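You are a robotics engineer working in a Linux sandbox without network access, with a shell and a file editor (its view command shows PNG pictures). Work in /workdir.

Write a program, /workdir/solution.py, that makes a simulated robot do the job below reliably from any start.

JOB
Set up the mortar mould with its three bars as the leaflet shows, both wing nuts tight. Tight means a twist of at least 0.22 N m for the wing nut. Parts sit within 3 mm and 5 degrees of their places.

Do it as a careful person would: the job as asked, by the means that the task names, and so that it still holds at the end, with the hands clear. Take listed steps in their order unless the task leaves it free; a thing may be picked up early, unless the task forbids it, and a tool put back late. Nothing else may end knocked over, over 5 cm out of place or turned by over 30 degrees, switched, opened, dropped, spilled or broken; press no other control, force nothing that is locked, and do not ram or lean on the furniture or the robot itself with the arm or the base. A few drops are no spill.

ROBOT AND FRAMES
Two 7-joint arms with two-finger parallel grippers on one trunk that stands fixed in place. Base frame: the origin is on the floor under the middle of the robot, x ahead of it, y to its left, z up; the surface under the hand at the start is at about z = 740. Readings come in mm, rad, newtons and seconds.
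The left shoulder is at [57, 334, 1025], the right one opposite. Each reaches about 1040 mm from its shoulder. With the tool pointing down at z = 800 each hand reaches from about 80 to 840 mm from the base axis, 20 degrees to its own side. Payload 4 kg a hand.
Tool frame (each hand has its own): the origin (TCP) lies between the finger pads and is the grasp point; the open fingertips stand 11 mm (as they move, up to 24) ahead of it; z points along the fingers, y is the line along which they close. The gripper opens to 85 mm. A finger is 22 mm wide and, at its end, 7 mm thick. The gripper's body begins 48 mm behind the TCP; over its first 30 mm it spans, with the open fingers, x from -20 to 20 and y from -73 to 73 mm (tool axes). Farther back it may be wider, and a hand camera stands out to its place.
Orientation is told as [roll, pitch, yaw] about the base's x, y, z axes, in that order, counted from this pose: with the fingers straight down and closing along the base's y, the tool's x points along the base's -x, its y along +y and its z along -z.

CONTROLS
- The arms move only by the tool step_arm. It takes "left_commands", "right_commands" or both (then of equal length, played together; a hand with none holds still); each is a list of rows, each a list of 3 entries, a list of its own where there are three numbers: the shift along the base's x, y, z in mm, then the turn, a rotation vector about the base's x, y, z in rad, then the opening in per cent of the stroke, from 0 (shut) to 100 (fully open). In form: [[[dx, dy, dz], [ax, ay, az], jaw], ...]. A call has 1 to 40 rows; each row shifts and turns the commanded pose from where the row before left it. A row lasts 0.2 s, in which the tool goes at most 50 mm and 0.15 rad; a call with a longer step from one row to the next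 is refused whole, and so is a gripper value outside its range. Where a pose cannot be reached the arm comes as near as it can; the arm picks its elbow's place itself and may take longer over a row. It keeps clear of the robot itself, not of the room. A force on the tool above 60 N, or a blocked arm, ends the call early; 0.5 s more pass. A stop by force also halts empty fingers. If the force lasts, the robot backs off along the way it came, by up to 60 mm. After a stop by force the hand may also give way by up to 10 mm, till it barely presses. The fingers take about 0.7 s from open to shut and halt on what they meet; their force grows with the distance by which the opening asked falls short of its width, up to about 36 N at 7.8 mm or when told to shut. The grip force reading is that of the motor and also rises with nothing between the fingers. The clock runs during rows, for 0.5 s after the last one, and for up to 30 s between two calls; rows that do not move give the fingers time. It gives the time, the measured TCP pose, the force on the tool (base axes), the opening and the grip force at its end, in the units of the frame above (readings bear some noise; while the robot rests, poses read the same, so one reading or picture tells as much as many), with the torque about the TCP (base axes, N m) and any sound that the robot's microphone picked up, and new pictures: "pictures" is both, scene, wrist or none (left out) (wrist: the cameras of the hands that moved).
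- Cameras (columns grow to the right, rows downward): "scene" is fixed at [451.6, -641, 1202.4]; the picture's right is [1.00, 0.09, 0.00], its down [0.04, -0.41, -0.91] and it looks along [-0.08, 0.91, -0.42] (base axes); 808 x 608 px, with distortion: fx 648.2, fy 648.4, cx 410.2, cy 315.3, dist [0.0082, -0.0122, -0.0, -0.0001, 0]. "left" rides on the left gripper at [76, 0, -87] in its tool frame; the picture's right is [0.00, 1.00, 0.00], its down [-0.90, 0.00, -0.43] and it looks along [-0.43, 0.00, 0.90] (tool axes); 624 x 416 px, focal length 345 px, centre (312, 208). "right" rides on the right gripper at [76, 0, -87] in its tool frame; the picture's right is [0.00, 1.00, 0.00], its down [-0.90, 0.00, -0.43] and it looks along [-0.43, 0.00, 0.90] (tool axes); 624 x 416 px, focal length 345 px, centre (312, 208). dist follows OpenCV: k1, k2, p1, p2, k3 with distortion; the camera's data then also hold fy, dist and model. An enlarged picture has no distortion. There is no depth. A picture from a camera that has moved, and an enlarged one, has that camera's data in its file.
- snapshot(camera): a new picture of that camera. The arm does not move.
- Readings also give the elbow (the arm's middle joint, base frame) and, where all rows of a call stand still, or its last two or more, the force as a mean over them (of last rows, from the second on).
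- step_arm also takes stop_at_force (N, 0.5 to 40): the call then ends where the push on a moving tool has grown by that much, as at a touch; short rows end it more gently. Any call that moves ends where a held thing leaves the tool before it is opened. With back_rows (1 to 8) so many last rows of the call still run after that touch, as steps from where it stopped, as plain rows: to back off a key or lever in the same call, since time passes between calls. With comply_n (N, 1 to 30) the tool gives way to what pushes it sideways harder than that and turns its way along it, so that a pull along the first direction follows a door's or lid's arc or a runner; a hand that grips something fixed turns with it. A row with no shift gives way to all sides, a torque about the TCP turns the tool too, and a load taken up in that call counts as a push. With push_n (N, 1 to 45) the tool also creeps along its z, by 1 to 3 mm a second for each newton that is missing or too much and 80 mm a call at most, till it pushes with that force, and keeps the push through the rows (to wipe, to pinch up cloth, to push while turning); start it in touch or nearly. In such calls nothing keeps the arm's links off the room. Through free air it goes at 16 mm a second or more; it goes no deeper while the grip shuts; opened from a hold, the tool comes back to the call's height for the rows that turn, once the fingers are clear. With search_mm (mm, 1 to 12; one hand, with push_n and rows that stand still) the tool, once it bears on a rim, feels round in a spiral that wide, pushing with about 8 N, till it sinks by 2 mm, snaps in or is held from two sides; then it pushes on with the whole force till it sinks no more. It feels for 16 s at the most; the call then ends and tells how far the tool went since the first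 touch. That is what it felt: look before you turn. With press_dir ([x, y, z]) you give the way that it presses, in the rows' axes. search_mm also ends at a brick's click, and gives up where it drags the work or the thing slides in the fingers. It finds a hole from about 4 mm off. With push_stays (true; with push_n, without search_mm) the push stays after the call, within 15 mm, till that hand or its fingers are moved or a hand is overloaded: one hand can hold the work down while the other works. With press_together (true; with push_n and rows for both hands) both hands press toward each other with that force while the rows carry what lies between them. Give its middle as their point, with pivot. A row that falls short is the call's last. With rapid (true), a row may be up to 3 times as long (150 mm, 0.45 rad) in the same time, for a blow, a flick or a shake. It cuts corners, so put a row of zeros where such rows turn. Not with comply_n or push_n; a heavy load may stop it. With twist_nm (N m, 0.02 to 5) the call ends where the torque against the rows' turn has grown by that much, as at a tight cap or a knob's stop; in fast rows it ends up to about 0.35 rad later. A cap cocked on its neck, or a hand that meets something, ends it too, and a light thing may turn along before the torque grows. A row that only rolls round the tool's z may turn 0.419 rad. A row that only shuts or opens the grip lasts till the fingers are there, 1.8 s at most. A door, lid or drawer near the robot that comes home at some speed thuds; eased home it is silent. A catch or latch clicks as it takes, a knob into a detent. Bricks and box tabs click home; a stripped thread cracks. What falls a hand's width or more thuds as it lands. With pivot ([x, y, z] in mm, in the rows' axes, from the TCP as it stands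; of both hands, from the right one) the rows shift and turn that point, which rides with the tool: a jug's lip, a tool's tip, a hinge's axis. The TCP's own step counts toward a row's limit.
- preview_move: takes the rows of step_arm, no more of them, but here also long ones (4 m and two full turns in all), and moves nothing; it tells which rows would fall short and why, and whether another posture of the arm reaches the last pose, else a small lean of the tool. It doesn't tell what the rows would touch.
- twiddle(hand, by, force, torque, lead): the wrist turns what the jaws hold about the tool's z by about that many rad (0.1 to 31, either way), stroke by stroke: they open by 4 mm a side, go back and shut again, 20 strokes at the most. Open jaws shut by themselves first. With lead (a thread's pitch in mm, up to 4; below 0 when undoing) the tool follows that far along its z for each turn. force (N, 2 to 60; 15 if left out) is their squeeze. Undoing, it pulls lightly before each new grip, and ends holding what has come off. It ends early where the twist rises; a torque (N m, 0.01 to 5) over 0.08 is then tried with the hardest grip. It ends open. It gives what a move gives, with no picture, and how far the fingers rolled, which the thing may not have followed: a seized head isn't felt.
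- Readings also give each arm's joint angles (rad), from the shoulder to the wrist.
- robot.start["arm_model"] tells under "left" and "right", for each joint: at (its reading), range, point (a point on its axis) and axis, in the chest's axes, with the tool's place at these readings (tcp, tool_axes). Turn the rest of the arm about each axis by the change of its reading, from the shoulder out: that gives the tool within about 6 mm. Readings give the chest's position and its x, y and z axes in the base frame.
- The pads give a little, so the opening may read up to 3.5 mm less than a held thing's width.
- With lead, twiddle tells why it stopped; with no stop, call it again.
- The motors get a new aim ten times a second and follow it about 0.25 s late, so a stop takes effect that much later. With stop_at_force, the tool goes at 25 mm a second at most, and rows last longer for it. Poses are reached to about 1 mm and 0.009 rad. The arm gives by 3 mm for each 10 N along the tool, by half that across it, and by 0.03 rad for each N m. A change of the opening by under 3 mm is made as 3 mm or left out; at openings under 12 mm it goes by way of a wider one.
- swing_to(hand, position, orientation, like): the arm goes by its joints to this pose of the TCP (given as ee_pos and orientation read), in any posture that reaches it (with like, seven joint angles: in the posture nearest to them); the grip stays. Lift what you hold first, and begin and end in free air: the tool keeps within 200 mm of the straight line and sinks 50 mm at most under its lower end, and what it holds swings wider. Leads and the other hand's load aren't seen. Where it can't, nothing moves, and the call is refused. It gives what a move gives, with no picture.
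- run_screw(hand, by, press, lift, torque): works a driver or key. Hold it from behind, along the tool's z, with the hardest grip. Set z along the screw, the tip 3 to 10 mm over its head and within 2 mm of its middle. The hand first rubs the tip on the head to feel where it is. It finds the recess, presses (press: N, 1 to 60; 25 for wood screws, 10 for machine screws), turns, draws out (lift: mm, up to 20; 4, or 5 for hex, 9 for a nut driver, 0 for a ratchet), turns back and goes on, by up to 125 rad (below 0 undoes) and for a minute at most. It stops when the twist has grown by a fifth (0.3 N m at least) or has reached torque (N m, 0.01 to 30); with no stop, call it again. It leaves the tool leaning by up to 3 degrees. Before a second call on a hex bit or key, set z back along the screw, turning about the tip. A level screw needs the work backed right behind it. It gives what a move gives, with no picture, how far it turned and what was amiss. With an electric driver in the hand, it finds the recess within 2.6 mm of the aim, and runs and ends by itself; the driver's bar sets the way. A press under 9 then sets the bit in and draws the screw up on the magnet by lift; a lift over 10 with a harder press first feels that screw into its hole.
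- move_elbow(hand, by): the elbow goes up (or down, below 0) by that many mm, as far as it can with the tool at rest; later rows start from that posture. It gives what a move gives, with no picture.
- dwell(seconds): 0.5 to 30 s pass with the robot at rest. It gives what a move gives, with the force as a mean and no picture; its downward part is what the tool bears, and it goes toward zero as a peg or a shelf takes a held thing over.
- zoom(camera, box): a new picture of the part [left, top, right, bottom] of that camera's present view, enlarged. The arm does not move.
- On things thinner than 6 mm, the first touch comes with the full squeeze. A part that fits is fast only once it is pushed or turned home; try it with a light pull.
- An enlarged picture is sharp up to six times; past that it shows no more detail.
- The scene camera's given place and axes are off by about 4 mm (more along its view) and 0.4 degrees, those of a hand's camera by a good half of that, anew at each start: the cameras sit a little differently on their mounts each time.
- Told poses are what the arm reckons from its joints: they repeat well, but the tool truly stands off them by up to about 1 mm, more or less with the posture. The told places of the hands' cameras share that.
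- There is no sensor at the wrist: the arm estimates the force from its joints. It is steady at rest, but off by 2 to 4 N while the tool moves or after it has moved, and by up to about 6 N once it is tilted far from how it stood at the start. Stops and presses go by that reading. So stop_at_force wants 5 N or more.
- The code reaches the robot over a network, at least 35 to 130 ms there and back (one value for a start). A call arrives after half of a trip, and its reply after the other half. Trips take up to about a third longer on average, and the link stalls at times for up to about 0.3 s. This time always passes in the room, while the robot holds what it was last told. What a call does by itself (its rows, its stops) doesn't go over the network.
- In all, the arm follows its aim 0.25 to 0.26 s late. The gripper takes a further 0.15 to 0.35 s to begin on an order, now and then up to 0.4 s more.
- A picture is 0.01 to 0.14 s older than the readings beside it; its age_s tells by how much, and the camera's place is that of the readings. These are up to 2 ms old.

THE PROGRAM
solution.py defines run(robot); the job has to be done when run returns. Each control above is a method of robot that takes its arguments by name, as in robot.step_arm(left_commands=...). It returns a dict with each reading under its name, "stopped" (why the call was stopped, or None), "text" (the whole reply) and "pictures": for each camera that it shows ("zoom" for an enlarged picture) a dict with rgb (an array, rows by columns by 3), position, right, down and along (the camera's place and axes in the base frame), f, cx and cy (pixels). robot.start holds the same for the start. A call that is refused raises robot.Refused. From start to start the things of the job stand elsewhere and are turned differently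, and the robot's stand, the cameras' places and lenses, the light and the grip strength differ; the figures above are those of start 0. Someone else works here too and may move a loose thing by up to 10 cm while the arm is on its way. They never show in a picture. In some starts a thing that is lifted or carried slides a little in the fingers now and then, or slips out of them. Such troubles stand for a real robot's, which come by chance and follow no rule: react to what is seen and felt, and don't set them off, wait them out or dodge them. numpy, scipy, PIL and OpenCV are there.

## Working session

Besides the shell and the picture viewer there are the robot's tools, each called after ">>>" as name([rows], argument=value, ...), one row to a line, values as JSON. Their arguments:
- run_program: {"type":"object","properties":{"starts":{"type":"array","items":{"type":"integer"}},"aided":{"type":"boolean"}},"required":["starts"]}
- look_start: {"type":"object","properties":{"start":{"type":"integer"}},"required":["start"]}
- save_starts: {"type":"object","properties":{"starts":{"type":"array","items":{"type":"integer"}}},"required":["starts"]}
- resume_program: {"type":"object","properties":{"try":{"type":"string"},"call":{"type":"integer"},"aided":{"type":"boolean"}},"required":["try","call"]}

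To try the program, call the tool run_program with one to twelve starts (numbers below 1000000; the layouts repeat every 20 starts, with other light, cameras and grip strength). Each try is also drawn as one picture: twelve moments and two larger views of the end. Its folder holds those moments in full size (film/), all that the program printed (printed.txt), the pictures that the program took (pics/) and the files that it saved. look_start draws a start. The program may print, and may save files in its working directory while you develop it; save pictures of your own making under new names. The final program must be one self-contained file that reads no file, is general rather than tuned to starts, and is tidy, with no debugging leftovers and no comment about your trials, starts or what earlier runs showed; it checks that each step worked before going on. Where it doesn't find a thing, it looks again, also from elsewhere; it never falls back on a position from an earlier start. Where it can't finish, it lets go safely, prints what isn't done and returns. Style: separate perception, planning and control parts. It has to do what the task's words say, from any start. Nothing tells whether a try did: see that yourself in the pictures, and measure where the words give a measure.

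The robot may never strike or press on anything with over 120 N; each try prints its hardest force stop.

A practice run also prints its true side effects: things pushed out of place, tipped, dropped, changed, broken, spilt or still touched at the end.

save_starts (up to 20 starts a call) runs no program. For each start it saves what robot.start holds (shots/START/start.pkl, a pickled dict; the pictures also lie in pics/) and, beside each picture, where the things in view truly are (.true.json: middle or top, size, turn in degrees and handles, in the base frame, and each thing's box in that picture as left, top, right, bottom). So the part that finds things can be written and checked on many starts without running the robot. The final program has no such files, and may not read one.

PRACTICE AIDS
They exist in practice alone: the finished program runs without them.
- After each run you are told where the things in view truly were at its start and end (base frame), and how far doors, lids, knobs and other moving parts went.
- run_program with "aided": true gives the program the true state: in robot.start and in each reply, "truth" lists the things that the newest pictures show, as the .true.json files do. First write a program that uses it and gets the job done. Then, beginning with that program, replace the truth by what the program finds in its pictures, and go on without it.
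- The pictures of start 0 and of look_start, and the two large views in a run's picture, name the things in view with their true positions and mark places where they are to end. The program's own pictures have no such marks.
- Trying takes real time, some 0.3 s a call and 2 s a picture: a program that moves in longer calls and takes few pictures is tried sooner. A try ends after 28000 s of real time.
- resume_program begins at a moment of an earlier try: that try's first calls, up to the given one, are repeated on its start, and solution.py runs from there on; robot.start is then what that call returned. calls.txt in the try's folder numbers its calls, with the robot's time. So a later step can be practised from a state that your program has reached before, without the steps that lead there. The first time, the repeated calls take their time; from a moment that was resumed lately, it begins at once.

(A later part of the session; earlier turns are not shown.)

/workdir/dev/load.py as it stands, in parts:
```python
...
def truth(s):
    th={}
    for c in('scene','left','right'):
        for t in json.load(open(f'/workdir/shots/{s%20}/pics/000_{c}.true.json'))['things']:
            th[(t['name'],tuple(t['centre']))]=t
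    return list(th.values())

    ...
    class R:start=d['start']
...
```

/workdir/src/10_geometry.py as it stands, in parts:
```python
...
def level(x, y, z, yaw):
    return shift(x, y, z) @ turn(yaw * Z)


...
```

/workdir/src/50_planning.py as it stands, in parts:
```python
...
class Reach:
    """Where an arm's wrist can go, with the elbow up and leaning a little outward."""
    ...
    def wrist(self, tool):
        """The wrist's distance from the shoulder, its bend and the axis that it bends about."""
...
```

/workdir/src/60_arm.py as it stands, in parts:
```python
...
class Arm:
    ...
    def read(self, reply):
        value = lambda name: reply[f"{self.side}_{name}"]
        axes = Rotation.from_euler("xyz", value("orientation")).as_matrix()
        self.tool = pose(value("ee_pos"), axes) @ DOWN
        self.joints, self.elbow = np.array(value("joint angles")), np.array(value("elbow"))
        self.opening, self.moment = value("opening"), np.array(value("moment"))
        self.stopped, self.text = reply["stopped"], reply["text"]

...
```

>>> run_program(starts=[41,37,50,51])

```text
start 41: the program ran to its end; ended at 1342 s after 634 calls; force stops 0; side effects: none; picture: runs/052_start41/film.png
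truly, at the start (base frame, mm): mould base middle [537.0, 61.0, 788.0], turned -90.0 degrees; grooved wall middle [449.0, 318.0, 760.0], turned -29.0 degrees; grooved wall middle [337.0, 364.0, 760.0], turned 92.0 degrees; brass divider middle [395.0, -122.0, 766.0], turned -75.0 degrees; brass divider middle [406.0, -165.0, 766.0], turned -75.0 degrees; brass divider middle [418.0, -207.0, 766.0], turned -75.0 degrees; brass divider middle [429.0, -250.0, 766.0], turned -75.0 degrees; red hopper frame middle [609.0, 395.0, 748.0], turned -105.0 degrees; blue bar guide middle [384.0, 98.0, 746.0], turned -104.0 degrees; black collared bar middle [546.0, -182.0, 788.0], turned -60.0 degrees; yellow collared bar middle [573.0, -229.0, 788.0], turned -60.0 degrees; black collared bar middle [518.0, -134.0, 788.0], turned -60.0 degrees; wing nut middle [472.0, -331.0, 748.0], turned -96.0 degrees; wing nut middle [319.0, -84.0, 748.0], turned -120.0 degrees; divider holder middle [412.0, -186.0, 749.0], turned -75.0 degrees; bar holder middle [546.0, -182.0, 756.0], turned -60.0 degrees
truly, at the end (base frame, mm): mould base middle [537.0, 61.0, 788.0], turned -90.0 degrees; grooved wall middle [511.0, 61.0, 772.0], turned -90.0 degrees; grooved wall middle [563.0, 61.0, 772.0], turned 90.0 degrees; brass divider middle [537.0, 37.0, 772.0], turned -90.0 degrees; brass divider middle [537.0, 85.0, 772.0], turned -90.0 degrees; brass divider middle [537.0, 133.0, 772.0], turned 90.0 degrees; red hopper frame middle [537.0, 61.0, 800.0], turned -90.0 degrees; blue bar guide middle [537.0, 60.0, 814.0], turned -90.0 degrees; black collared bar middle [536.0, 13.0, 804.0], turned -90.0 degrees; yellow collared bar middle [536.0, 61.0, 804.0], turned -87.0 degrees;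 black collared bar middle [536.0, 108.0, 804.0], turned -90.0 degrees; wing nut middle [537.0, 171.0, 830.0], turned 7.0 degrees; wing nut middle [537.0, -49.0, 830.0], turned 90.0 degrees; divider holder middle [412.0, -186.0, 749.0], turned -75.0 degrees; steel thumb nut middle [615.0, -555.0, 747.0], turned -90.0 degrees; bar holder middle [546.0, -182.0, 756.0], turned -60.0 degrees
Wing nut 1 holds against 0.8 N m.
Wing nut 2 holds against 1.4 N m.
Wing nut 1 holds against 1.0 N m.
The mould is set up.

start 37: the program ran to its end; ended at 5466 s after 1469 calls; force stops 0; side effects: bm nut0 on the floor; picture: runs/052_start37/film.png
truly, at the start (base frame, mm): mould base middle [631.0, 156.0, 788.0], turned 178.0 degrees; grooved wall middle [425.0, 495.0, 760.0], turned -92.0 degrees; grooved wall middle [479.0, 360.0, 760.0], turned -95.0 degrees; brass divider middle [580.0, 27.0, 766.0], turned -90.0 degrees; brass divider middle [581.0, -17.0, 766.0], turned -90.0 degrees; brass divider middle [581.0, -61.0, 766.0], turned -90.0 degrees; brass divider middle [581.0, -105.0, 766.0], turned -90.0 degrees; red hopper frame middle [705.0, 463.0, 748.0], turned -79.0 degrees; blue bar guide middle [401.0, 86.0, 746.0], turned -96.0 degrees; black collared bar middle [693.0, -55.0, 788.0], turned -113.0 degrees; yellow collared bar middle [672.0, -105.0, 788.0], turned -113.0 degrees; black collared bar middle [715.0, -4.0, 788.0], turned -113.0 degrees; wing nut middle [460.0, 62.0, 748.0], turned 171.0 degrees; wing nut middle [450.0, -162.0, 748.0], turned 21.0 degrees; divider holder middle [581.0, -39.0, 749.0], turned -90.0 degrees; bar holder middle [693.0, -55.0, 756.0], turned -113.0 degrees
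truly, at the end (base frame, mm): mould base middle [631.0, 156.0, 788.0], turned 178.0 degrees; grooved wall middle [632.0, 182.0, 772.0], turned 178.0 degrees; grooved wall middle [630.0, 130.0, 772.0], turned -2.0 degrees; brass divider middle [655.0, 155.0, 772.0], turned -2.0 degrees; brass divider middle [703.0, 154.0, 772.0], turned -2.0 degrees; brass divider middle [607.0, 157.0, 772.0], turned -2.0 degrees; brass divider middle [559.0, 159.0, 772.0], turned -3.0 degrees; red hopper frame middle [631.0, 156.0, 800.0], turned -2.0 degrees; blue bar guide middle [631.0, 156.0, 814.0], turned -2.0 degrees; black collared bar middle [693.0, -55.0, 788.0], turned -113.0 degrees; yellow collared bar middle [672.0, -105.0, 788.0], turned -113.0 degrees; black collared bar middle [715.0, -4.0, 788.0], turned -113.0 degrees; wing nut middle [111.0, -520.0, 10.0], turned 90.0 degrees
Setback with a wing nut on its stud: no hand can bring the wing nut to its place.
Setback with a wing nut on its stud: no hand can bring the wing nut to its place.
Setback with a wing nut on its stud: no hand can bring the wing nut to its place.
Setback with a wing nut on its stud: no hand can bring the wing nut to its place.
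Setback with a wing nut on its stud: no hand can bring the wing nut to its place.
Setback with a wing nut on its stud: no hand can bring the wing nut to its place.
Setback with a wing nut on its stud: the wing nut is not to be seen.
Setback with a wing nut on its stud: the wing nut is not to be seen.
Not done: a wing nut on its stud; a wing nut on its stud; both wing nuts tight; the black bar in its hole; the yellow bar in its hole; the black bar in its hole

start 50: the program ran to its end; ended at 1564 s after 720 calls; force stops 0; side effects: none; picture: runs/052_start50/film.png
truly, at the start (base frame, mm): mould base middle [495.0, 144.0, 788.0], turned 175.0 degrees; grooved wall middle [494.0, 256.0, 760.0], turned -6.0 degrees; grooved wall middle [452.0, 418.0, 760.0], turned 84.0 degrees; brass divider middle [496.0, -169.0, 766.0], turned -98.0 degrees; brass divider middle [491.0, -212.0, 766.0], turned -98.0 degrees; brass divider middle [485.0, -256.0, 766.0], turned -98.0 degrees; brass divider middle [479.0, -300.0, 766.0], turned -98.0 degrees; red hopper frame middle [586.0, 446.0, 748.0], turned -116.0 degrees; blue bar guide middle [323.0, 250.0, 746.0], turned 94.0 degrees; black collared bar middle [601.0, -82.0, 788.0], turned -70.0 degrees; yellow collared bar middle [620.0, -134.0, 788.0], turned -70.0 degrees; black collared bar middle [582.0, -30.0, 788.0], turned -70.0 degrees; wing nut middle [472.0, -93.0, 748.0], turned 86.0 degrees; wing nut middle [670.0, 149.0, 748.0], turned -114.0 degrees; divider holder middle [488.0, -234.0, 749.0], turned -98.0 degrees; guard pin middle [770.0, -525.0, 819.0], turned -90.0 degrees
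truly, at the end (base frame, mm): mould base middle [495.0, 144.0, 788.0], turned 175.0 degrees; grooved wall middle [493.0, 118.0, 772.0], turned -5.0 degrees; grooved wall middle [498.0, 170.0, 772.0], turned 175.0 degrees; brass divider middle [519.0, 143.0, 772.0], turned -5.0 degrees; brass divider middle [472.0, 147.0, 772.0], turned -5.0 degrees; brass divider middle [424.0, 150.0, 772.0], turned -5.0 degrees; red hopper frame middle [496.0, 144.0, 800.0], turned -5.0 degrees; blue bar guide middle [496.0, 144.0, 814.0], turned 175.0 degrees; yellow collared bar middle [496.0, 144.0, 804.0], turned -155.0 degrees; black collared bar middle [543.0, 140.0, 804.0], turned -5.0 degrees; wing nut middle [605.0, 135.0, 830.0], turned 179.0 degrees; wing nut middle [386.0, 154.0, 830.0], turned -104.0 degrees; divider holder middle [488.0, -235.0, 749.0], turned -98.0 degrees
Setback with the hopper frame: the left arm stopped: the hopper frame slipped out.
Setback with the hopper frame: the left arm stopped: the hopper frame slipped out.
Setback with a wing nut on its stud: the left arm stopped: the wing nut slipped out.
Setback with a wing nut on its stud: the left arm stopped: the wing nut slipped out.
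Wing nut 1 holds against 0.8 N m.
Wing nut 2 holds against 1.0 N m.
Wing nut 1 holds against 0.9 N m.
The mould is set up.

start 51: the program ran to its end; ended at 1348 s after 625 calls; force stops 0; side effects: none; picture: runs/052_start51/film.png
truly, at the start (base frame, mm): mould base middle [464.0, 177.0, 788.0], turned -103.0 degrees; grooved wall middle [326.0, 570.0, 760.0], turned 53.0 degrees; grooved wall middle [419.0, 507.0, 760.0], turned -84.0 degrees; brass divider middle [379.0, -45.0, 766.0], turned -58.0 degrees; brass divider middle [402.0, -82.0, 766.0], turned -58.0 degrees; brass divider middle [426.0, -119.0, 766.0], turned -58.0 degrees; brass divider middle [449.0, -156.0, 766.0], turned -58.0 degrees; red hopper frame middle [499.0, 470.0, 748.0], turned 96.0 degrees; blue bar guide middle [294.0, 313.0, 746.0], turned 65.0 degrees; black collared bar middle [567.0, -79.0, 788.0], turned -102.0 degrees; yellow collared bar middle [555.0, -133.0, 788.0], turned -102.0 degrees; black collared bar middle [578.0, -26.0, 788.0], turned -102.0 degrees; wing nut middle [274.0, 6.0, 748.0], turned 125.0 degrees; wing nut middle [253.0, 84.0, 748.0], turned -4.0 degrees; divider holder middle [414.0, -100.0, 749.0], turned -58.0 degrees; bar holder middle [567.0, -79.0, 756.0], turned -102.0 degrees
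truly, at the end (base frame, mm): mould base middle [465.0, 177.0, 788.0], turned -103.0 degrees; grooved wall middle [490.0, 171.0, 772.0], turned 77.0 degrees; grooved wall middle [439.0, 183.0, 772.0], turned -103.0 degrees; brass divider middle [481.0, 247.0, 772.0], turned -103.0 degrees; brass divider middle [448.0, 107.0, 772.0], turned -103.0 degrees; brass divider middle [470.0, 200.0, 772.0], turned -103.0 degrees; brass divider middle [459.0, 154.0, 772.0], turned -103.0 degrees; red hopper frame middle [465.0, 177.0, 800.0], turned 77.0 degrees; blue bar guide middle [464.0, 177.0, 814.0], turned 76.0 degrees; black collared bar middle [453.0, 130.0, 804.0], turned 106.0 degrees; yellow collared bar middle [465.0, 177.0, 804.0], turned -44.0 degrees; black collared bar middle [475.0, 223.0, 804.0], turned -103.0 degrees; wing nut middle [439.0, 70.0, 830.0], turned 107.0 degrees; wing nut middle [490.0, 284.0, 830.0], turned -7.0 degrees
Wing nut 1 holds against 0.8 N m.
Wing nut 2 holds against 1.2 N m.
Wing nut 1 holds against 1.2 N m.
The mould is set up.
```

```bash
cd /workdir && cat lg; awk '/== 8/{p=1} p' runs/052_start37/log.txt | grep -v "^[0-9]* [0-9]*s   #" | cut -c1-230 | head -90
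```

```text
#!/bin/bash
d=${1:-$(ls -d /workdir/runs/* | tail -1)}
sed -e 's/stopped in row \([0-9]*\) ([a-z]* hand): the force on the tool changed by as much as was asked; the commanded pose now lies on the row.s line, as far along as the tool got/TOUCH@\1/' -e 's/np.float..//g' -e 's/  */ /g' $d/log.txt | grep -v '! step_arm TOUCH' | cut -c1-${W:-330}
215 443s == 8 a wing nut on its stud
215 443s plan 0.0s none wing nut/wing nut
215 443s plan 0.8s wing nut right 2.06 grip[-0.0 14.8 26.3 | 180.0 40.0 90.0] 0
215 443s plan 0.0s none wing nut
215 443s plan 0.7s wing nut right 2.06 grip[-0.0 14.8 26.3 | 180.0 40.0 90.0] 0
215 443s plan 0.0s none wing nut
215 443s plan 0.7s wing nut right 2.06 grip[-0.0 14.8 26.3 | 180.0 40.0 90.0] 4
215 443s plan 0.0s none wing nut
215 443s plan 0.7s wing nut right 2.06 grip[-0.0 14.8 26.3 | 180.0 40.0 90.0] 4
215 443s plan 0.0s none wing nut
215 443s plan 0.7s wing nut right 2.06 grip[-0.0 14.8 26.3 | 180.0 40.0 90.0] 4
215 443s plan 0.0s none wing nut
215 443s plan 0.7s wing nut right 2.06 grip[-0.0 14.8 26.3 | 180.0 40.0 90.0] 8
215 443s plan 0.0s none wing nut
215 443s plan 0.7s wing nut right 2.06 grip[-0.0 14.8 26.3 | 180.0 40.0 90.0] 8
215 443s plan 0.0s none wing nut
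215 443s plan 0.6s wing nut right 2.06 grip[-0.0 14.8 26.3 | 180.0 40.0 90.0] 8
215 443s plan 0.0s none wing nut
215 443s plan 0.7s wing nut right 2.06 grip[-0.0 14.8 26.3 | 180.0 40.0 90.0] 11
215 443s plan 0.0s none wing nut
215 443s plan 0.6s wing nut right 2.06 grip[-0.0 14.8 26.3 | 180.0 40.0 90.0] 15
215 443s plan 0.0s none wing nut
215 443s plan 0.6s wing nut right 2.06 grip[-0.0 14.8 26.3 | 180.0 40.0 90.0] 15
215 443s plan 0.0s none wing nut
215 443s plan 0.5s wing nut right 2.06 grip[-0.0 14.8 26.3 | 180.0 40.0 90.0] 19
215 443s plan 0.0s none wing nut
215 443s plan 0.5s wing nut right 2.06 grip[-0.0 14.8 26.3 | 180.0 40.0 90.0] 19
215 443s plan 0.0s none wing nut
215 443s plan 0.5s wing nut right 2.06 grip[-0.0 14.8 26.3 | 180.0 40.0 90.0] 19
215 443s plan 0.0s none wing nut
215 443s plan 0.5s wing nut right 2.06 grip[-0.0 14.8 26.3 | 180.0 40.0 90.0] 19
215 443s plan 0.0s none wing nut
215 443s plan 0.5s wing nut right 2.06 grip[-0.0 14.8 26.3 | 180.0 40.0 90.0] 19
215 443s plan 0.0s none wing nut
215 443s plan 0.5s wing nut right 2.06 grip[-0.0 14.8 26.3 | 180.0 40.0 90.0] 19
215 443s plan 0.0s none wing nut
215 443s plan 0.5s wing nut right 2.06 grip[-0.0 14.8 26.3 | 180.0 40.0 90.0] 19
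215 443s plan 0.0s none wing nut
215 443s plan 0.5s wing nut right 2.06 grip[-0.0 14.8 26.3 | 180.0 40.0 90.0] 19
215 443s plan 0.0s none wing nut
215 443s plan 0.5s wing nut right 2.06 grip[-0.0 14.8 26.3 | 180.0 40.0 90.0] 23
215 443s plan 0.0s none wing nut
215 443s plan 0.5s wing nut right 2.06 grip[-0.0 14.8 26.3 | 180.0 40.0 90.0] 23
215 443s plan 0.0s none wing nut
215 443s plan 0.5s wing nut right 2.06 grip[-0.0 14.8 26.3 | 180.0 40.0 90.0] 23
215 443s plan 0.0s none wing nut
215 443s plan 0.5s wing nut right 2.06 grip[-0.0 14.8 26.3 | 180.0 40.0 90.0] 23
215 443s plan 0.0s none wing nut
215 443s plan 0.5s wing nut right 2.06 grip[-0.0 14.8 26.3 | 180.0 40.0 90.0] 23
215 443s plan 0.0s none wing nut
215 443s plan 0.6s wing nut right 2.06 grip[-0.0 14.8 26.3 | 180.0 40.0 90.0] 23
215 443s plan 0.0s none wing nut
215 443s plan 0.5s wing nut right 2.06 grip[-0.0 14.8 26.3 | 180.0 40.0 90.0] 25
215 443s plan 0.0s none wing nut
215 443s plan 0.5s wing nut right 2.06 grip[-0.0 14.8 26.3 | 180.0 40.0 90.0] 28
215 443s plan 0.0s none wing nut
215 443s plan 0.5s wing nut right 2.06 grip[-0.0 14.8 26.3 | 180.0 40.0 90.0] 0
215 443s plan 0.0s none wing nut
215 443s plan 0.5s wing nut right 2.11 grip[-0.0 14.8 26.3 | 180.0 40.0 90.0] 27
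215 443s plan 0.0s none wing nut
215 443s plan 0.5s wing nut right 2.11 grip[-0.0 14.8 26.3 | 180.0 40.0 90.0] 21
215 443s plan 0.0s none wing nut
215 443s plan 0.5s wing nut right 2.15 grip[-0.0 14.8 26.3 | 180.0 40.0 90.0] 23
215 443s plan 0.0s none wing nut
215 443s plan 0.5s wing nut right 2.15 grip[-0.0 14.8 26.3 | 180.0 40.0 90.0] 4
215 443s plan 0.0s none wing nut
215 443s plan 0.5s wing nut right 2.27 grip[-0.0 14.8 26.3 | 180.0 40.0 90.0] 3
215 443s plan 0.0s none wing nut
215 443s plan 0.5s wing nut right 2.31 grip[-0.0 13.2 27.8 | 180.0 32.0 90.0] 3
215 443s plan 0.0s none wing nut
215 443s plan 0.5s wing nut right 2.31 grip[-0.0 13.2 27.8 | 180.0 32.0 90.0] 3
215 443s plan 0.0s none wing nut
215 443s plan 0.5s wing nut right 2.31 grip[-0.0 13.2 27.8 | 180.0 32.0 90.0] 6
215 443s plan 0.0s none wing nut
215 443s plan 0.4s wing nut right 2.31 grip[-0.0 13.2 27.8 | 180.0 32.0 90.0] 6
215 443s plan 0.0s none wing nut
215 443s plan 0.5s wing nut right 2.31 grip[-0.0 13.2 27.8 | 180.0 32.0 90.0] 15
215 443s plan 0.0s none wing nut
215 443s plan 0.4s wing nut right 2.31 grip[-0.0 13.2 27.8 | 180.0 32.0 90.0] 15
215 443s plan 0.0s none wing nut
215 443s plan 0.4s wing nut right 2.32 grip[-0.0 14.8 26.3 | 180.0 40.0 90.0] 5
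215 443s plan 0.0s none wing nut
215 443s plan 0.4s wing nut right 2.32 grip[-0.0 13.2 27.8 | 180.0 32.0 90.0] 6
215 443s plan 0.0s none wing nut
215 443s plan 0.4s wing nut right 2.32 grip[-0.0 14.8 26.3 | 180.0 40.0 90.0] 4
215 443s plan 0.0s none wing nut
215 443s plan 0.3s wing nut right 2.37 grip[-0.0 14.8 26.3 | 180.0 40.0 90.0] 8
215 443s plan 0.0s none wing nut
215 443s plan 0.3s wing nut right 2.38 grip[-0.0 13.2 27.8 | 180.0 32.0 90.0] 4
215 443s plan 0.0s none wing nut
```

```bash
cd /workdir && sed -n 150,362p src/50_planning.py
```

```text
        if all(room.clearance(tool, opening, load) > 12 for tool in in_steps(across)):
            return [raised(start, min(20.0, first[2, 3] - start[2, 3])), *across,
                    raised(goal, min(20.0, last[2, 3] - goal[2, 3])), goal]
    return None


@dataclass
class Grip:
    """hold is the tool's pose in the thing's frame; the jaws come at the opening. In a grip that is
    not firm the thing may pivot, and so is not to be turned over."""
    hold: np.ndarray
    width: float
    opening: float
    cost: float
    firm: bool = True

    @property
    def release(self):
        return min(self.opening, self.width + 8.0)


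def pinch(centre, yaw, tilt, width, floor):
    """The tool round the centre, closing across the yaw, leaning by the tilt about the line that
    it closes along, and as deep as brings the pads' lowest corner to the height floor."""
    tool = level(*centre, yaw) @ DOWN @ turn(tilt * Y)
    corner = centre[2] + fingertip(width) * tool[2, 2] - 11.0 * abs(tool[2, 0])
    return tool @ shift(z=(floor - corner) / tool[2, 2])


def top_grips(width, height, floor, yaws, offsets=(0,), tilts=(0, 10, 20, 30), spare=16.0):
    return [Grip(pinch((side * offset, 0, height), yaw * DEG, lean * tilt * DEG, width, floor),
                 width, width + spare, offset / 40 + tilt / 25)
            for yaw in yaws for offset in offsets for side in ((-1, 1) if offset else (1,))
            for tilt in tilts for lean in ((-1, 1) if tilt else (1,))]


GRIPS = {
    WALL: top_grips(12.0, 28, 15, (0, 180), (0, 20, 40)),
    DIVIDER: top_grips(8.0, 34, 27, (90, 270), tilts=(0, 10, 20)),
    FRAME: top_grips(56.0, 10, 4, (0, 180), (0, 20, 40)),
    GUIDE: top_grips(18.0, 8, 3, (0, 180), (0, 20, 40)),
    NUT: top_grips(2 * BOSS_RADIUS, 8, 3, (0, 180), tilts=(0,), spare=14.0),
    **dict.fromkeys(BARS, top_grips(17.0, 68, 61, range(0, 360, 30), tilts=(0, 15, 30))),
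}


@dataclass
class Pinch:
    """Another way to grip a part: a point between the pads, the way they close, the part's width
    there and how far the hand may lean."""
    contact: tuple
    axis: np.ndarray
    width: float
    lean: float = 90.0


PINCHES = {
    WALL: [Pinch((x, 0, 20), *across) for x in (0, -30, 30) for across in ((Y, 12.0), (Z, 40.0))],
    DIVIDER: [Pinch((0, 0, 26), Y, 46.7), Pinch((0, 0, 32), X, 7.7)]
    + [Pinch((0, y, 20), Z, 39.8) for y in (-6, 6)] + [Pinch((0, y, 20), X, 7.7) for y in (-16, 16)],
    FRAME: [Pinch((x, 0, 8), Y, 56.0) for x in (0, -40, 40)]
    + [Pinch((0, y, 8), *across) for y in (-24.5, 24.5) for across in ((Y, 7.0), (Z, 16.0))],
    GUIDE: [Pinch((x, 0, 6), *across) for x in (0, -30, 30, -65, 65) for across in ((Y, 18.0), (Z, 12.0))],
    NUT: [Pinch((0, 0, 18), X, 39.6), Pinch((0, 0, 6), Y, 2 * BOSS_RADIUS),
          Pinch((0, 0, 9), Z, 19.5, lean=15.0)],  # A pad that leans more would meet one wing alone.
    **dict.fromkeys(BARS, [Pinch((0, 0, 67), turn(angle * DEG * Z)[:3, 0], 17.0) for angle in range(0, 180, 30)]),
}
LEANS = (0, -15, 15, -30, 30, -40, 40, -45, 45, -50, 50, -58, 58)

# The ways to leave a part on the table; a regrip in each of them leads on to an earlier one.
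RESTS = {
    WALL: [pose(), on_end(WALL), LYING_WALL, LYING_WALL @ turn(np.pi * Z)],
    DIVIDER: [pose(), LYING_DIVIDER],
    FRAME: [pose(), on_end(FRAME), shift(0, 8, 28) @ ON_SIDE],
    GUIDE: [pose(), on_end(GUIDE), LYING_GUIDE],
    NUT: [pose(), LYING_NUT],
    **dict.fromkeys(BARS, [LYING_BAR]),
}


def building_grips(thing):
    """Grips that leave room for the fingers when the part is in the mould."""
    return GRIPS[thing.shape] + (free_grips(thing) if thing.shape in BARS else [])


def any_grips(thing):
    return GRIPS[thing.shape] + free_grips(thing)


def scant_grips(thing):
    """Grips for a tight corner: the jaws open less, and the pads take less of the thing."""
    def bite(hold, width):
        pad = lattice((10, 2), 0, (8, 2), 0, 0, 0)[:, :3] + (fingertip(width) - 9) * Z
        return min(sum(np.sum(solid.gap(apply(hold, pad + side * (width / 2 - 2) * Y)) < 0)
                       for solid in thing.shape.solids) for side in (-1, 1))

    grips = []
    for grip, across, back in itertools.product(any_grips(thing), (0, -7, 7), range(0, 28, 3)):
        hold = grip.hold @ shift(x=across, z=-back)
        if 5 <= (taken := bite(hold, grip.width)) <= (30 if back else np.inf):
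            grips.append(Grip(hold, grip.width, grip.width + 6, grip.cost + 8 / taken, False))
    return grips


def free_grips(thing, spare=12.0):
    """Grips on a thing however it lies, with the pads' low corner round the pinch's point and as
    deep as stays above the thing's underside."""
    grips, skin, own = [], thing.skin(), Room([thing])
    for way, side in itertools.product(PINCHES[thing.shape], (-1, 1)):
        contact, width = way.contact, way.width
        point, closing = apply(thing.frame, contact), side * thing.frame[:3, :3] @ way.axis
        if abs(closing[2]) > 0.7:
            continue
        ahead = unit(closing * closing[2] - Z)
        floor = skin[np.linalg.norm((skin - point)[:, :2], axis=1) < width / 2 + 14, 2].min() + 0.2
        tips = np.vstack([solid.corners for opening in (width, width + spare) for solid in finger_solids(opening)])
        for lean in (lean for lean in LEANS if abs(lean) <= way.lean):
            tool = pose(point, np.column_stack([np.cross(closing, ahead), closing, ahead])) @ turn(lean * DEG * Y)
            tool = tool @ shift(x=np.sign(tool[2, 0]) * min(6.0, abs(lean) / 5), z=-fingertip(width))
            depth = min(10.0, (floor - apply(tool, tips)[:, 2].min()) / tool[2, 2])
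            tool = tool @ shift(z=depth)
            if depth > -2.0 and own.clearance(tool, width + spare) > 1.0:
                cost = 0.5 + np.linalg.norm(contact[:2]) / 15 + max(0.0, 3.0 - depth) / 6
                grips.append(Grip(inverse(thing.frame) @ tool, width, width + spare, cost, contact[0] == 0))
    return grips


@dataclass
class Transfer:
    """Which hand takes which thing, seen as lying in the frame, with which grip, and to which of
    the poses that it may end in: the goal's index, the pose itself and the height of entry."""
    thing: Thing
    frame: np.ndarray
    side: str
    grip: Grip
    cost: float
    goal: int = None
    end: np.ndarray = None
    entry: float = None


def plan_transfer(reaches, thing, room, goals, entry, grips_on):
    """The easiest way to take the thing up and to set it down from entry above one of the goals."""
    def strain(side, frame, grip, height):
        tool = frame @ grip.hold
        height = max(height, apply(frame, shape.skin)[:, 2].max() + 30 - tool[2, 3])
        most = max(reaches[side].strain(raised(tool, up)) for up in (0, height))
        return 2 * most ** 2 if most < 1 else np.inf

    def cramp(tool, grip, wide):
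        """What it costs that the hand has little room; without end if it has none."""
        least = min(room.clearance(raised(tool, up), opening)
                    for up, opening in ((0, grip.width), (0, wide), (20, wide)))
        return max(0.0, 2.4 - least) if least > 0.8 else np.inf

    takes, shape = [], thing.shape
    for frame in likenesses(shape, thing.frame) if goals else ():
        for grip in grips_on(Thing(shape, frame)):
            tool = frame @ grip.hold
            leans = 1 + np.array([tool[2, 2], (goals[0] @ grip.hold)[2, 2]])
            if leans.max() < 0.52 and (grip.firm or frame[2, :3] @ goals[0][2, :3] > 0.7):
                cost = grip.cost + 3 * leans @ leans + cramp(tool, grip, grip.opening)
                takes += [Transfer(thing, frame, side, grip, cost + strain(side, frame, grip, thing.lift()))
                          for side in reaches]
    best, least = None, np.inf
    for take in sorted(takes, key=lambda take: take.cost):
        for index, goal in enumerate(goals):
            if take.cost >= least:
                return best
            cost = take.cost + strain(take.side, goal, take.grip, entry)
            if cost < least:
                cost += cramp(goal @ take.grip.hold, take.grip, take.grip.release)
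            if cost < least:
                best, least = replace(take, cost=cost, goal=index, end=goal, entry=entry), cost
    return best


def rolled_on(plan):
    """The plan for a lying nut that, pinched by its wings, has rolled on until the pads met its boss."""
    quarter = turn(np.pi / 2 * Z)
    grip = replace(plan.grip, hold=inverse(quarter) @ plan.grip.hold, width=2 * BOSS_RADIUS)
    return replace(plan, frame=plan.thing.frame @ quarter, end=plan.end @ quarter, grip=grip)


def plan_drag(reaches, thing, room):
    """Which hand can press on the thing with shut fingers, from where, and the shift that draws
    it farthest into the open. None if there is no such way."""
    def gap(move):
        return min(solid.gap(room.points - move).min() for solid in thing.solids())

    def free(side, tool, move):
        return all(reaches[side].strain(tool) < 0.9 and room.clearance(tool, 0) > 1.5
                   for tool in (raised(tool, 20), tool, pose(move / 2) @ tool, pose(move) @ tool))

    def top_over(point):
        shares = [solid.entry(point + 500 * Z, point[None])[0] for solid in thing.solids()]
        return point + 500 * (1 - min(shares)) * Z

    moves = [length * turn(angle * DEG * Z)[:3, 0] for length in (40, 80) for angle in range(0, 360, 20)]
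    moves = [move for move in moves if min(gap(part * move) for part in (0.1, 0.3, 0.6, 1)) > min(gap(0), 1) - 1
             and np.linalg.norm(room.spots - thing.middle() - move, axis=1).min() < 120]
    inner = [solid.corners.mean(axis=0) for solid in thing.solids()] + list(apply(thing.frame, thing.shape.core))
    spots = [top_over(point) for point in sorted(inner, key=lambda point: np.linalg.norm(point - thing.middle()))]
    own = Room([thing])
    presses = [level(*spot, yaw * DEG) @ DOWN @ turn(lean * DEG * Y) @ shift(x=11 * np.sign(lean), z=-fingertip(0))
               for lean in (0, -20, 20, -35, 35) for spot in spots for yaw in range(0, 360, 30)]
    presses = [tool for tool in presses if own.clearance(raised(tool, 5), 0) > 0 and room.clearance(tool, 0) > 1.5]
    moves.sort(key=lambda move: np.linalg.norm(move) / 20 - min(gap(move), 50))
    return next(((side, tool, move) for move in moves[:8] for tool in presses for side in reaches
                 if free(side, tool, move)), None)


CLEAR_OF_WINGS = 48.0
```

```bash
cd /workdir && ls -l --time-style=full-iso runs/052_start*/log.txt runs/052_start*/ck_0.pkl | cut -c30-; W=200 ./lg runs/052_start37 | awk '/== 8/{p=1} p' | grep -v "s plan " | grep -v "s #" | head -70; tail -2 runs/052_start37/log.txt; W=200 ./lg runs/052_start37 | grep -c "s plan "
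```

```text
669 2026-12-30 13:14:30.420903576 +0000 runs/052_start37/ck_0.pkl
178 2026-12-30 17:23:47.767127646 +0000 runs/052_start37/log.txt
672 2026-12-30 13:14:28.278060243 +0000 runs/052_start41/ck_0.pkl
115 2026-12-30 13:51:33.509799562 +0000 runs/052_start41/log.txt
682 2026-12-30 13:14:31.888267905 +0000 runs/052_start50/ck_0.pkl
503 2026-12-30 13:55:30.418374562 +0000 runs/052_start50/log.txt
682 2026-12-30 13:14:32.220142003 +0000 runs/052_start51/ck_0.pkl
327 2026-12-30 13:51:40.005760218 +0000 runs/052_start51/log.txt
215 443s == 8 a wing nut on its stud
215 443s drag wing nut [445.9 -152.4 748.4 | 90.0 0.0 20.8]
224 496s dragged to [486.6 -152.5 748.4 | 90.0 0.0 20.8]
236 527s revise2 edge 630.00 3 views; lost ['wing nut']
236 527s accept wing nut 0.45 [485.6 -153.0 748.4 | 90.0 0.0 21.2] | rejected wing nut 0.17 wing nut 0.13 wing nut 0.09
236 527s searched in 11s; lost []
236 527s drag wing nut [457.3 50.4 748.4 | 90.0 0.0 170.2]
246 584s dragged to [418.7 51.5 748.4 | 90.0 0.0 170.4]
254 606s revise3 edge 630.00 3 views; lost ['wing nut']
254 606s accept wing nut 0.44 [425.9 50.3 748.4 | 90.0 0.0 168.6] | rejected wing nut 0.22 wing nut 0.13 wing nut 0.12
254 606s searched in 12s; lost []
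254 606s drag wing nut [485.6 -153.0 748.4 | 90.0 0.0 21.2]
261 650s dragged to [466.2 -117.5 748.4 | 90.0 0.0 21.0]
273 682s revise4 edge 630.00 3 views; lost ['wing nut']
273 682s accept wing nut 0.45 [466.2 -119.3 748.4 | 90.0 0.0 21.7] | rejected wing nut 0.19 wing nut 0.15 wing nut 0.14
273 682s searched in 10s; lost []
273 682s drag wing nut [424.8 49.4 748.4 | 90.0 0.0 171.2]
283 738s dragged to [418.2 90.2 748.4 | 90.0 0.0 171.3]
292 762s revise5 edge 630.00 3 views; lost ['wing nut']
292 762s accept wing nut 0.44 [429.5 56.2 752.9 | 121.7 0.0 175.3] | rejected wing nut 0.43 wing nut 0.16 wing nut 0.12
292 762s searched in 11s; lost []
292 762s drag wing nut [466.2 -119.3 748.4 | 90.0 0.0 21.7]
299 806s dragged to [447.0 -83.8 748.4 | 90.0 0.0 21.3]
310 837s revise6 edge 630.00 3 views; lost ['wing nut']
310 837s accept wing nut 0.44 [446.8 -86.4 748.4 | 90.0 0.0 21.4] | rejected wing nut 0.18 wing nut 0.11 wing nut 0.11
310 837s searched in 13s; lost []
310 837s drag wing nut [428.5 55.8 752.9 | 121.7 0.0 175.7]
320 893s dragged to [409.9 90.9 752.9 | 121.7 0.0 176.3]
320 893s PRINT Setback with a wing nut on its stud: no hand can bring the wing nut to its place.
335 927s revise7 edge 630.00 3 views; lost ['wing nut']
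335 927s accept wing nut 0.40 [412.7 92.7 752.9 | 121.7 0.0 178.6] | rejected wing nut 0.40 wing nut 0.18 wing nut 0.17
335 927s searched in 9s; lost []
335 927s drag wing nut [447.0 -85.7 748.4 | 90.0 0.0 22.2]
343 973s dragged to [454.6 -45.9 748.4 | 90.0 0.0 21.7]
353 1002s revise8 edge 630.00 3 views; lost ['wing nut']
353 1002s accept wing nut 0.45 [453.7 -52.1 748.4 | 90.0 0.0 20.8] | rejected wing nut 0.12 wing nut 0.12 wing nut 0.10
353 1002s searched in 11s; lost []
353 1002s drag wing nut [411.7 91.8 752.9 | 121.7 0.0 179.3]
363 1060s dragged to [375.7 78.9 752.9 | 121.7 0.0 178.8]
371 1081s revise9 edge 630.00 3 views; lost ['wing nut']
371 1081s accept wing nut 0.45 [408.8 86.4 748.4 | 90.0 0.0 171.9] | rejected wing nut 0.22 wing nut 0.15 wing nut 0.10
371 1081s searched in 11s; lost []
371 1081s drag wing nut [454.2 -52.2 748.4 | 90.0 0.0 23.5]
378 1126s dragged to [447.3 -12.7 748.4 | 90.0 0.0 22.7]
389 1157s revise10 edge 630.00 3 views; lost ['wing nut']
389 1157s accept wing nut 0.43 [446.9 -15.5 748.4 | -90.0 0.0 -159.6] | rejected wing nut 0.12 wing nut 0.10 wing nut 0.07
389 1157s searched in 11s; lost []
389 1157s drag wing nut [408.8 86.4 748.4 | 90.0 0.0 171.9]
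399 1213s dragged to [369.4 73.5 748.4 | 90.0 0.0 172.3]
408 1237s revise11 edge 630.00 3 views; lost ['wing nut']
408 1237s accept wing nut 0.37 [376.0 73.3 748.4 | -90.0 0.0 -6.5] | rejected wing nut 0.13 wing nut 0.11 wing nut 0.11
408 1237s searched in 11s; lost []
408 1237s drag wing nut [447.5 -15.3 748.4 | -90.0 0.0 -155.9]
415 1281s dragged to [416.5 10.8 748.4 | -90.0 0.0 -156.9]
425 1305s revise12 edge 630.00 3 views; lost ['wing nut']
425 1305s accept wing nut 0.46 [419.5 9.9 748.4 | -90.0 0.0 -158.1] | rejected wing nut 0.20 wing nut 0.11 wing nut 0.10
425 1305s searched in 12s; lost []
425 1305s drag wing nut [376.1 73.4 748.4 | -90.0 0.0 -6.4]
432 1349s dragged to [406.4 99.0 748.4 | -90.0 0.0 -5.6]
432 1349s PRINT Setback with a wing nut on its stud: no hand can bring the wing nut to its place.
447 1384s revise13 edge 630.00 3 views; lost ['wing nut']
447 1384s accept wing nut 0.37 [382.5 79.2 752.9 | 121.7 -0.0 177.5] | rejected wing nut 0.37 wing nut 0.23 wing nut 0.11
447 1384s searched in 11s; lost []
447 1384s drag wing nut [419.6 9.6 748.4 | -90.0 0.0 -157.6]
455 1429s dragged to [389.3 -15.2 748.4 | -90.0 0.0 -158.4]
466 1460s revise14 edge 630.00 3 views; lost ['wing nut']
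466 1460s accept wing nut 0.44 [396.4 -12.6 748.4 | 90.0 -0.0 22.2] | rejected wing nut 0.16 wing nut 0.14 wing nut 0.13
466 1460s searched in 12s; lost []
466 1460s drag wing nut [381.7 79.3 752.9 | 121.7 -0.0 176.2]
476 1517s dragged to [422.6 79.7 752.9 | 121.7 -0.0 176.5]
1469 5466s PRINT Not done: a wing nut on its stud; a wing nut on its stud; both wing nuts tight; the black bar in its hole; the yellow bar in its hole; the black bar in its hole
1469 5466s cpu 11496.74 elbow y 506.10 edge 630.00
21882
```

```bash
cd /workdir && sed -n 1,150p src/50_planning.py; cat dev/load.py; for r in 041 042; do ls -d runs/${r}_start37 2>/dev/null; done
```

```text
# ======================================================================================
# Planning: reach, clearance, routes and grips
# ======================================================================================

DOWN = pose(axes=np.diag([-1.0, 1.0, -1.0]))


def raised(frame, height):
    return shift(z=height) @ frame


class Reach:
    """Where an arm's wrist can go, with the elbow up and leaning a little outward."""

    UPPER_ARM, FOREARM, HAND = 420.8, 314.4, 309.5
    LEAN = 10 * DEG

    def __init__(self, start, side):
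        chest = pose(start["chest position"], np.array(start["chest axes"]).T)
        self.shoulder = apply(chest, start["arm_model"][side]["point"][1])
        self.sign = 1 if side == "left" else -1
        self.leftmost = abs(self.shoulder[1])
        self.troubles = []

    def wrist(self, tool):
        """The wrist's distance from the shoulder, its bend and the axis that it bends about."""
        way = tool[:3, 3] - self.HAND * tool[:3, 2] - self.shoulder
        span, ahead = np.linalg.norm(way), unit(way)
        up = unit(Z - ahead * ahead[2])
        outward = np.cos(self.LEAN) * up + self.sign * np.sin(self.LEAN) * np.cross(up, ahead)
        cosine = np.clip((self.UPPER_ARM ** 2 + span ** 2 - self.FOREARM ** 2)
                         / (2 * self.UPPER_ARM * span), -1, 1)
        elbow = self.UPPER_ARM * (cosine * ahead + np.sqrt(1 - cosine ** 2) * outward)
        forearm = unit(way - elbow)
        return span, np.arccos(forearm @ tool[:3, 2]), unit(np.cross(forearm, tool[:3, 2]))

    def roll(self, tool):
        """The last joint's angle about the tool's z; it cannot pass through half a turn."""
        hinge = self.wrist(tool)[2]
        return np.arctan2(-hinge @ tool[:3, 0], -hinge @ tool[:3, 1])

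    def sag(self, tool, elbow):
        """How much higher the elbow could stand with the tool where it is."""
        ahead = unit(tool[:3, 3] - self.HAND * tool[:3, 2] - self.shoulder)
        spoke = elbow - self.shoulder - ahead * ((elbow - self.shoulder) @ ahead)
        return np.linalg.norm(spoke) * np.linalg.norm(ahead[:2]) - spoke[2]

    def strain(self, tool):
        """0 for an easy pose, 1 at the edge of what the arm can do; more where it has had trouble."""
        span, bend, _ = self.wrist(tool)
        across = max(-self.sign * (tool[1, 3] - back * tool[1, 2]) for back in (0, self.HAND))
        troubles = sum(distance(tool, other) < 80 and angle_between(tool, other) < 0.3 for other in self.troubles)
        return 0.4 * troubles + max(0.0, (span - 640) / 85, (320 - span) / 65, (bend - 1.7) / 0.3, (0.7 - bend) / 0.45,
                                    (abs(self.roll(tool)) - 2.5) / 0.75, (across - 210) / 150)

    def path(self, start, goal, joint):
        """Poses on the way, turning the way round that the last joint allows."""
        first = self.roll(start)
        first = self.sign * joint + wrap(first - self.sign * joint)
        last = self.roll(goal)
        tilt = np.cross(start[:3, 2], goal[:3, 2])
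        tilt = unit(tilt) * np.arctan2(np.linalg.norm(tilt), start[:3, 2] @ goal[:3, 2])
        count = 2 + int(distance(start, goal) / 60 + (abs(last - first) + np.linalg.norm(tilt)) / 0.3)
        poses = []
        for part in np.arange(1, count + 1) / count:
            tool = turn(part * tilt) @ start
            tool[:3, 3] = start[:3, 3] + part * (goal[:3, 3] - start[:3, 3])
            poses.append(tool @ turn((first + part * (last - first) - self.roll(tool)) * Z))
        return poses

    def eased(self, tool):
        """The pose, moved sideways as far as it takes to bring it well within reach."""
        tool = shift(y=min(0.0, self.leftmost - tool[1, 3])) @ tool
        way = tool[:3, 3] - self.HAND * tool[:3, 2] - self.shoulder
        span = np.clip(np.linalg.norm(way), 300.0, 712.0)
        outward = np.sqrt(max(span ** 2 - way[2] ** 2, 0.0)) - np.linalg.norm(way[:2])
        return pose(outward * unit(way * (1, 1, 0))) @ tool


@lru_cache(maxsize=None)
def hand_solids(opening):
    """The hand's bodies, each with the berth that it is to be given."""
    return ([(solid, 0.0) for solid in finger_solids(opening)]
            + [(solid, 5.0) for solid in WRIST_SOLIDS])


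class Room:
    """The free room above the table and short of its left end, between the given things."""

    BRUSH = 1.2  # Fingertips may come this much nearer to a level top than to an edge.

    def __init__(self, things, table=-np.inf, left_end=np.inf, spots=None):
        self.table, self.left_end, self.spots = table, left_end, spots
        self.points = np.vstack([thing.skin() for thing in things] + [(0, 0, 0)])
        self.big = [solid for thing in things for solid in thing.solids()
                    if np.ptp(solid.corners, axis=0)[:2].min() > 40]

    def clearance(self, tool, opening, load=()):
        """How far the hand, with its load (solids in the tool frame), is from touching anything."""
        bodies = hand_solids(round(opening)) + [(solid, 0.0) for solid in load]
        points = apply(inverse(tool), self.points[np.abs(self.points - tool[:3, 3]).max(axis=1) < 260])
        corners = apply(tool, np.vstack([solid.corners for solid, _ in bodies]))
        berths = np.concatenate([[berth - self.BRUSH] * len(solid.corners) for solid, berth in bodies])
        least = min(60.0, (corners[:, 2] - self.table - berths).min(), self.left_end - corners[:, 1].max(),
                    *((big.gap(corners) - berths).min() for big in self.big))
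        for solid, berth in bodies:
            low, high = solid.corners.min(axis=0) - 30, solid.corners.max(axis=0) + 30
            near = points[np.all((points > low) & (points < high), axis=1)]
            least = min(least, solid.gap(near).min(initial=60.0) - berth)
        return least

    def overhead(self, tool):
        """How far the tool has to rise to have its fingers well above all that is near them."""
        near = np.linalg.norm((self.points - tool[:3, 3])[:, :2], axis=1) < 45
        return 30.0 + self.points[near, 2].max(initial=tool[2, 3]) - tool[2, 3]

    def resting_places(self, shape, rest, near):
        """Poses in which a shape can be left on one of the handiest of the bare spots."""
        spots = self.spots
        gaps = np.array([np.linalg.norm((self.points - spot)[:, :2], axis=1).min() for spot in spots])
        cost = (np.linalg.norm(spots - near, axis=1) / 300 + np.maximum(110 - gaps, 0) / 20
                + np.linalg.norm((spots[:, :2] - (450, 50)) / (150, 400), axis=1) ** 2)
        frames = []
        for _ in range(6):
            spot = spots[np.argmin(cost)]
            cost += 2 * np.exp(-np.sum((spots - spot) ** 2, axis=1) / 70 ** 2)
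            frames += [level(*spot, yaw * DEG) @ rest for yaw in range(0, 360, 30)]
        return [frame for frame in frames
                if min(solid.gap(self.points).min() for solid in shape.solids_at(frame)) > 20]


def in_steps(poses, step=25.0):
    """The poses with others between them."""
    result = []
    for start, goal in zip(poses, poses[1:]):
        count = 1 + int(max(distance(start, goal), 140 * angle_between(start, goal)) / step)
        for part in np.arange(1, count + 1) / count:
            result.append(pose(place_of(start) + part * (place_of(goal) - place_of(start)),
                               (turn(part * turn_between(start, goal)) @ start)[:3, :3]))
    return result


def route(reach, start, goal, joint, room, opening, load=()):
    """Up, across and down, as low as leaves everything a good berth. None if there is no such way."""
    for height in min(start[2, 3], goal[2, 3]) + np.array([0, 15, 30, 50, 75, 100, 130, 170, 220, 280, 340]):
        first, last = (reach.eased(raised(end, max(0.0, height - end[2, 3]))) for end in (start, goal))
        across = [first] + [reach.eased(tool) for tool in reach.path(first, last, joint)]
        if all(room.clearance(tool, opening, load) > 12 for tool in in_steps(across)):
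import glob as _g, pickle, sys, os, json, time
for _f in sorted(_g.glob('/workdir/src/[0-8]*.py')):exec(compile(open(_f).read(),_f,'exec'))
sys.path.insert(0,'/workdir/dev');from mont import mont
import warnings;warnings.filterwarnings('ignore','Gimbal')
np.set_printoptions(precision=2,suppress=True,linewidth=170)
def draw(v,trs=(),s=1,solids=()):
    im=cv2.resize(v.rgb.astype(np.uint8)[:,:,::-1],None,fx=s,fy=s,interpolation=cv2.INTER_CUBIC)
    for so in solids:
        c=so.corners; loc=apply(inverse(v.frame),c)
        if (loc[:,2]<3).any():continue
        h=cv2.convexHull(np.round((v.pixels(c)+.5)*s).astype(np.int32));cv2.polylines(im,[h],True,(255,255,0),1)
    for t in trs:
        for p,q,w in zip(t.pixels,t.targets,t.weights):
            c=(0,255,0) if w>0 and np.linalg.norm(p-q)<1 else (0,0,255)
            cv2.circle(im,tuple(np.round(((p+.5)*s-.5)*16).astype(int)),int(11*max(1,s*.7)),c,-1,cv2.LINE_AA,4)
    return im
def P(T):
    return '[%.1f %.1f %.1f | %s]'%(*T[:3,3],' '.join('%.1f'%a for a in Rotation.from_matrix(T[:3,:3]).as_euler('xyz')/DEG))
def pack(v):return dict(rgb=v.rgb.astype(np.uint8),f=v.focal,cx=v.centre[0]+.5,cy=v.centre[1]+.5,tool=v.tool,lens=inverse(v.tool)@v.frame,opening=v.opening,wood=v.camera.wood)
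def unpack(d,cam=None):return View(d,d['tool'],cam or Camera(d['lens'],d.get('wood')),d['opening'])
def truth(s):
    th={}
    for c in('scene','left','right'):
        for t in json.load(open(f'/workdir/shots/{s%20}/pics/000_{c}.true.json'))['things']:
            th[(t['name'],tuple(t['centre']))]=t
    return list(th.values())

def load_survey(path):
    D=pickle.load(open(path,'rb'));V={}
    for side in D:
        cam=Camera(D[side][0]['lens']);V[side]=[unpack(d,cam) for d in D[side]];cam.wood=wood_colour(V[side])
    return V
def six(T):return np.r_[T[:3,3],Rotation.from_matrix(T[:3,:3]).as_rotvec()*1000]
SHAPES={s.name:s for s in(BASE,WALL,FRAME,GUIDE,NUT,DIVIDER,BLACK_BAR,YELLOW_BAR,RACK,HOLDER,LEAFLET)}
def dump_bench(b):
    T=b.things+b.lost
    return dict(table=b.table,spots=b.spots,edge=b.left_edge,top=None if b.top is None else b.top.planes,n=len(b.things),things=[(t.name,t.frame,T.index(t.holder) if t.holder else None,t.seat) for t in T])
def load_bench(d):
    b=Bench();b.table,b.spots,b.left_edge=d['table'],d['spots'],d.get('edge',600);T=[Thing(SHAPES[n],f,None,s) for n,f,h,s in d['things']]
    for t,x in zip(T,d['things']):t.holder=None if x[2] is None else T[x[2]]
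    b.top=Solid([[0,0,0]],d['top']) if d.get('top') is not None else block((240,1000),(-500,b.left_edge+10),(735,745))
    b.things,b.lost=T[:d['n']],T[d['n']:];b.base=[t for t in T if t.shape is BASE][0];return b
def load_dbg(path):
    d=pickle.load(open(path,'rb'));v=d['view']
    if v['rgb'] is None:v['rgb']=cv2.imdecode(v['png'],1)
    d['view']=unpack(v);d['others']=[Solid(c,p.astype(float)) for c,p in d['others']];return d
def plan_map(b,path='/tmp/a.png',extra=(),s=1.0,area=((150,-450),(1000,750))):
    (x0,y0),(x1,y1)=area;im=np.full((int((x1-x0)*s),int((y1-y0)*s),3),255,np.uint8)
    px=lambda p:np.round(np.column_stack([(y1-p[:,1])*s,(x1-p[:,0])*s])).astype(np.int32)
    for p in px(b.spots):cv2.circle(im,tuple(p),1,(0,160,0),-1)
    for t in b.things:
        for so in t.solids():cv2.polylines(im,[cv2.convexHull(px(so.corners))],True,(0,0,0),1)
    for so in extra:cv2.polylines(im,[cv2.convexHull(px(so.corners))],True,(0,0,255),1)
    if path:cv2.imwrite(path,im)
    return im
def offline_job(ck):
    d=pickle.load(open(ck,'rb'))
    class R:start=d['start']
    j=Job(R);j.bench=load_bench(d['bench'])
    for r in j.reaches.values():r.leftmost=j.bench.left_edge-110
    return j
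runs/042_start37
```

```bash
cd /workdir && ls -d runs/*_start17 runs/*_start37; for d in runs/*_start17; do echo $d; tail -3 $d/printed.txt | cut -c1-200; grep -h "screwed\|out of reach" $d/log.txt 2>/dev/null | cut -c1-160| head -8; done
cat > /tmp/far.py <<'EOF'
exec(open('/workdir/dev/load.py').read())
for s in range(20):
    st=pickle.load(open(f'/workdir/shots/{s}/start.pkl','rb'))
    b=[t for t in truth(s) if t['name']=='mould base']
    if not b: print(s,'nobase');continue
    b=b[0];R={k:Reach(st,k) for k in('left','right')}
    out=[]
    for x in(-110,110):
        p=np.array(b['centre'][:2])+x*np.array([np.cos(b['yaw']*DEG),np.sin(b['yaw']*DEG)])
        out.append('%s L%.0f R%.0f'%(np.round(p),*[R[k].wrist(level(*p,860,0)@DOWN)[0] for k in R]))
    print(s,np.round(R['left'].shoulder),*out)
EOF
python3 /tmp/far.py
```

```text
runs/009_start17
runs/030_start17
runs/042_start37
runs/043_start37
runs/044_start37
runs/052_start37
runs/009_start17
[-0.1   0.39  0.49  1.42 -0.18  1.38 -0.97] [-0.37  0.15  0.06  1.66 -0.01  1.33  0.44]
runs/030_start17
Setback with both wing nuts tight: the fingers missed the wing nut.
Setback with both wing nuts tight: the fingers missed the wing nut.
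Not done: both wing nuts tight; the black bar in its hole; the yellow bar in its hole; the black bar in its hole
128 321s   ! step_arm None ['left hand out of reach, approached as far as the arm can: row 29 (row 29: joint 5, 7 at its end (1 is at the shoulder); short by 3.
128 321s PRINT Setback with a wall on its pins: the left arm stopped: out of reach.
0 [  57.  334. 1025.] [505. 359.] L471 R837 [527. 141.] L529 R683
1 [  63.  334. 1025.] [537. 171.] L522 R712 [537. -49.] L626 R577
2 [  61.  335. 1025.] [554. 254.] L520 R784 [448.  62.] L495 R574
3 [  60.  335. 1025.] [470. 283.] L438 R757 [530.  71.] L559 R640
4 [  58.  335. 1025.] [527. 276.] L495 R783 [627.  80.] L640 R718
5 [  57.  334. 1025.] [510.  83.] L538 R633 [526. 303.] L491 R804
6 [  62.  335. 1025.] [544. 141.] L540 R686 [552. -79.] L657 R566
7 [  60.  335. 1025.] [563.  42.] L600 R647 [343.  54.] L425 R504
8 [  61.  335. 1025.] [587. 200.] L562 R767 [659.  -8.] L704 R700
9 [  58.  335. 1025.] [502. 235.] L478 R736 [406.  37.] L480 R529
10 [  61.  335. 1025.] [605. 134.] L597 R735 [385. 154.] L399 R606
11 [  59.  335. 1025.] [489. 284.] L456 R768 [439.  70.] L486 R575
12 [  60.  336. 1025.] [494. 297.] L459 R781 [452.  81.] L490 R591
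13 [  60.  335. 1025.] [532. 321.] L494 R822 [544. 101.] L556 R668
14 [  61.  335. 1025.] [394.   2.] L493 R498 [614.  14.] L656 R673
15 [  61.  335. 1025.] [582. 104.] L588 R699 [532. 318.] L493 R820
16 [  57.  334. 1025.] [476. 321.] L444 R791 [476. 101.] L501 R620
17 [  60.  335. 1025.] [741. 152.] L720 R851 [521. 160.] L514 R693
18 [  60.  335. 1025.] [529.  65.] L560 R635 [483. 281.] L450 R762
19 [  61.  335. 1025.] [481. -13.] L564 R552 [527. 203.] L505 R728
```

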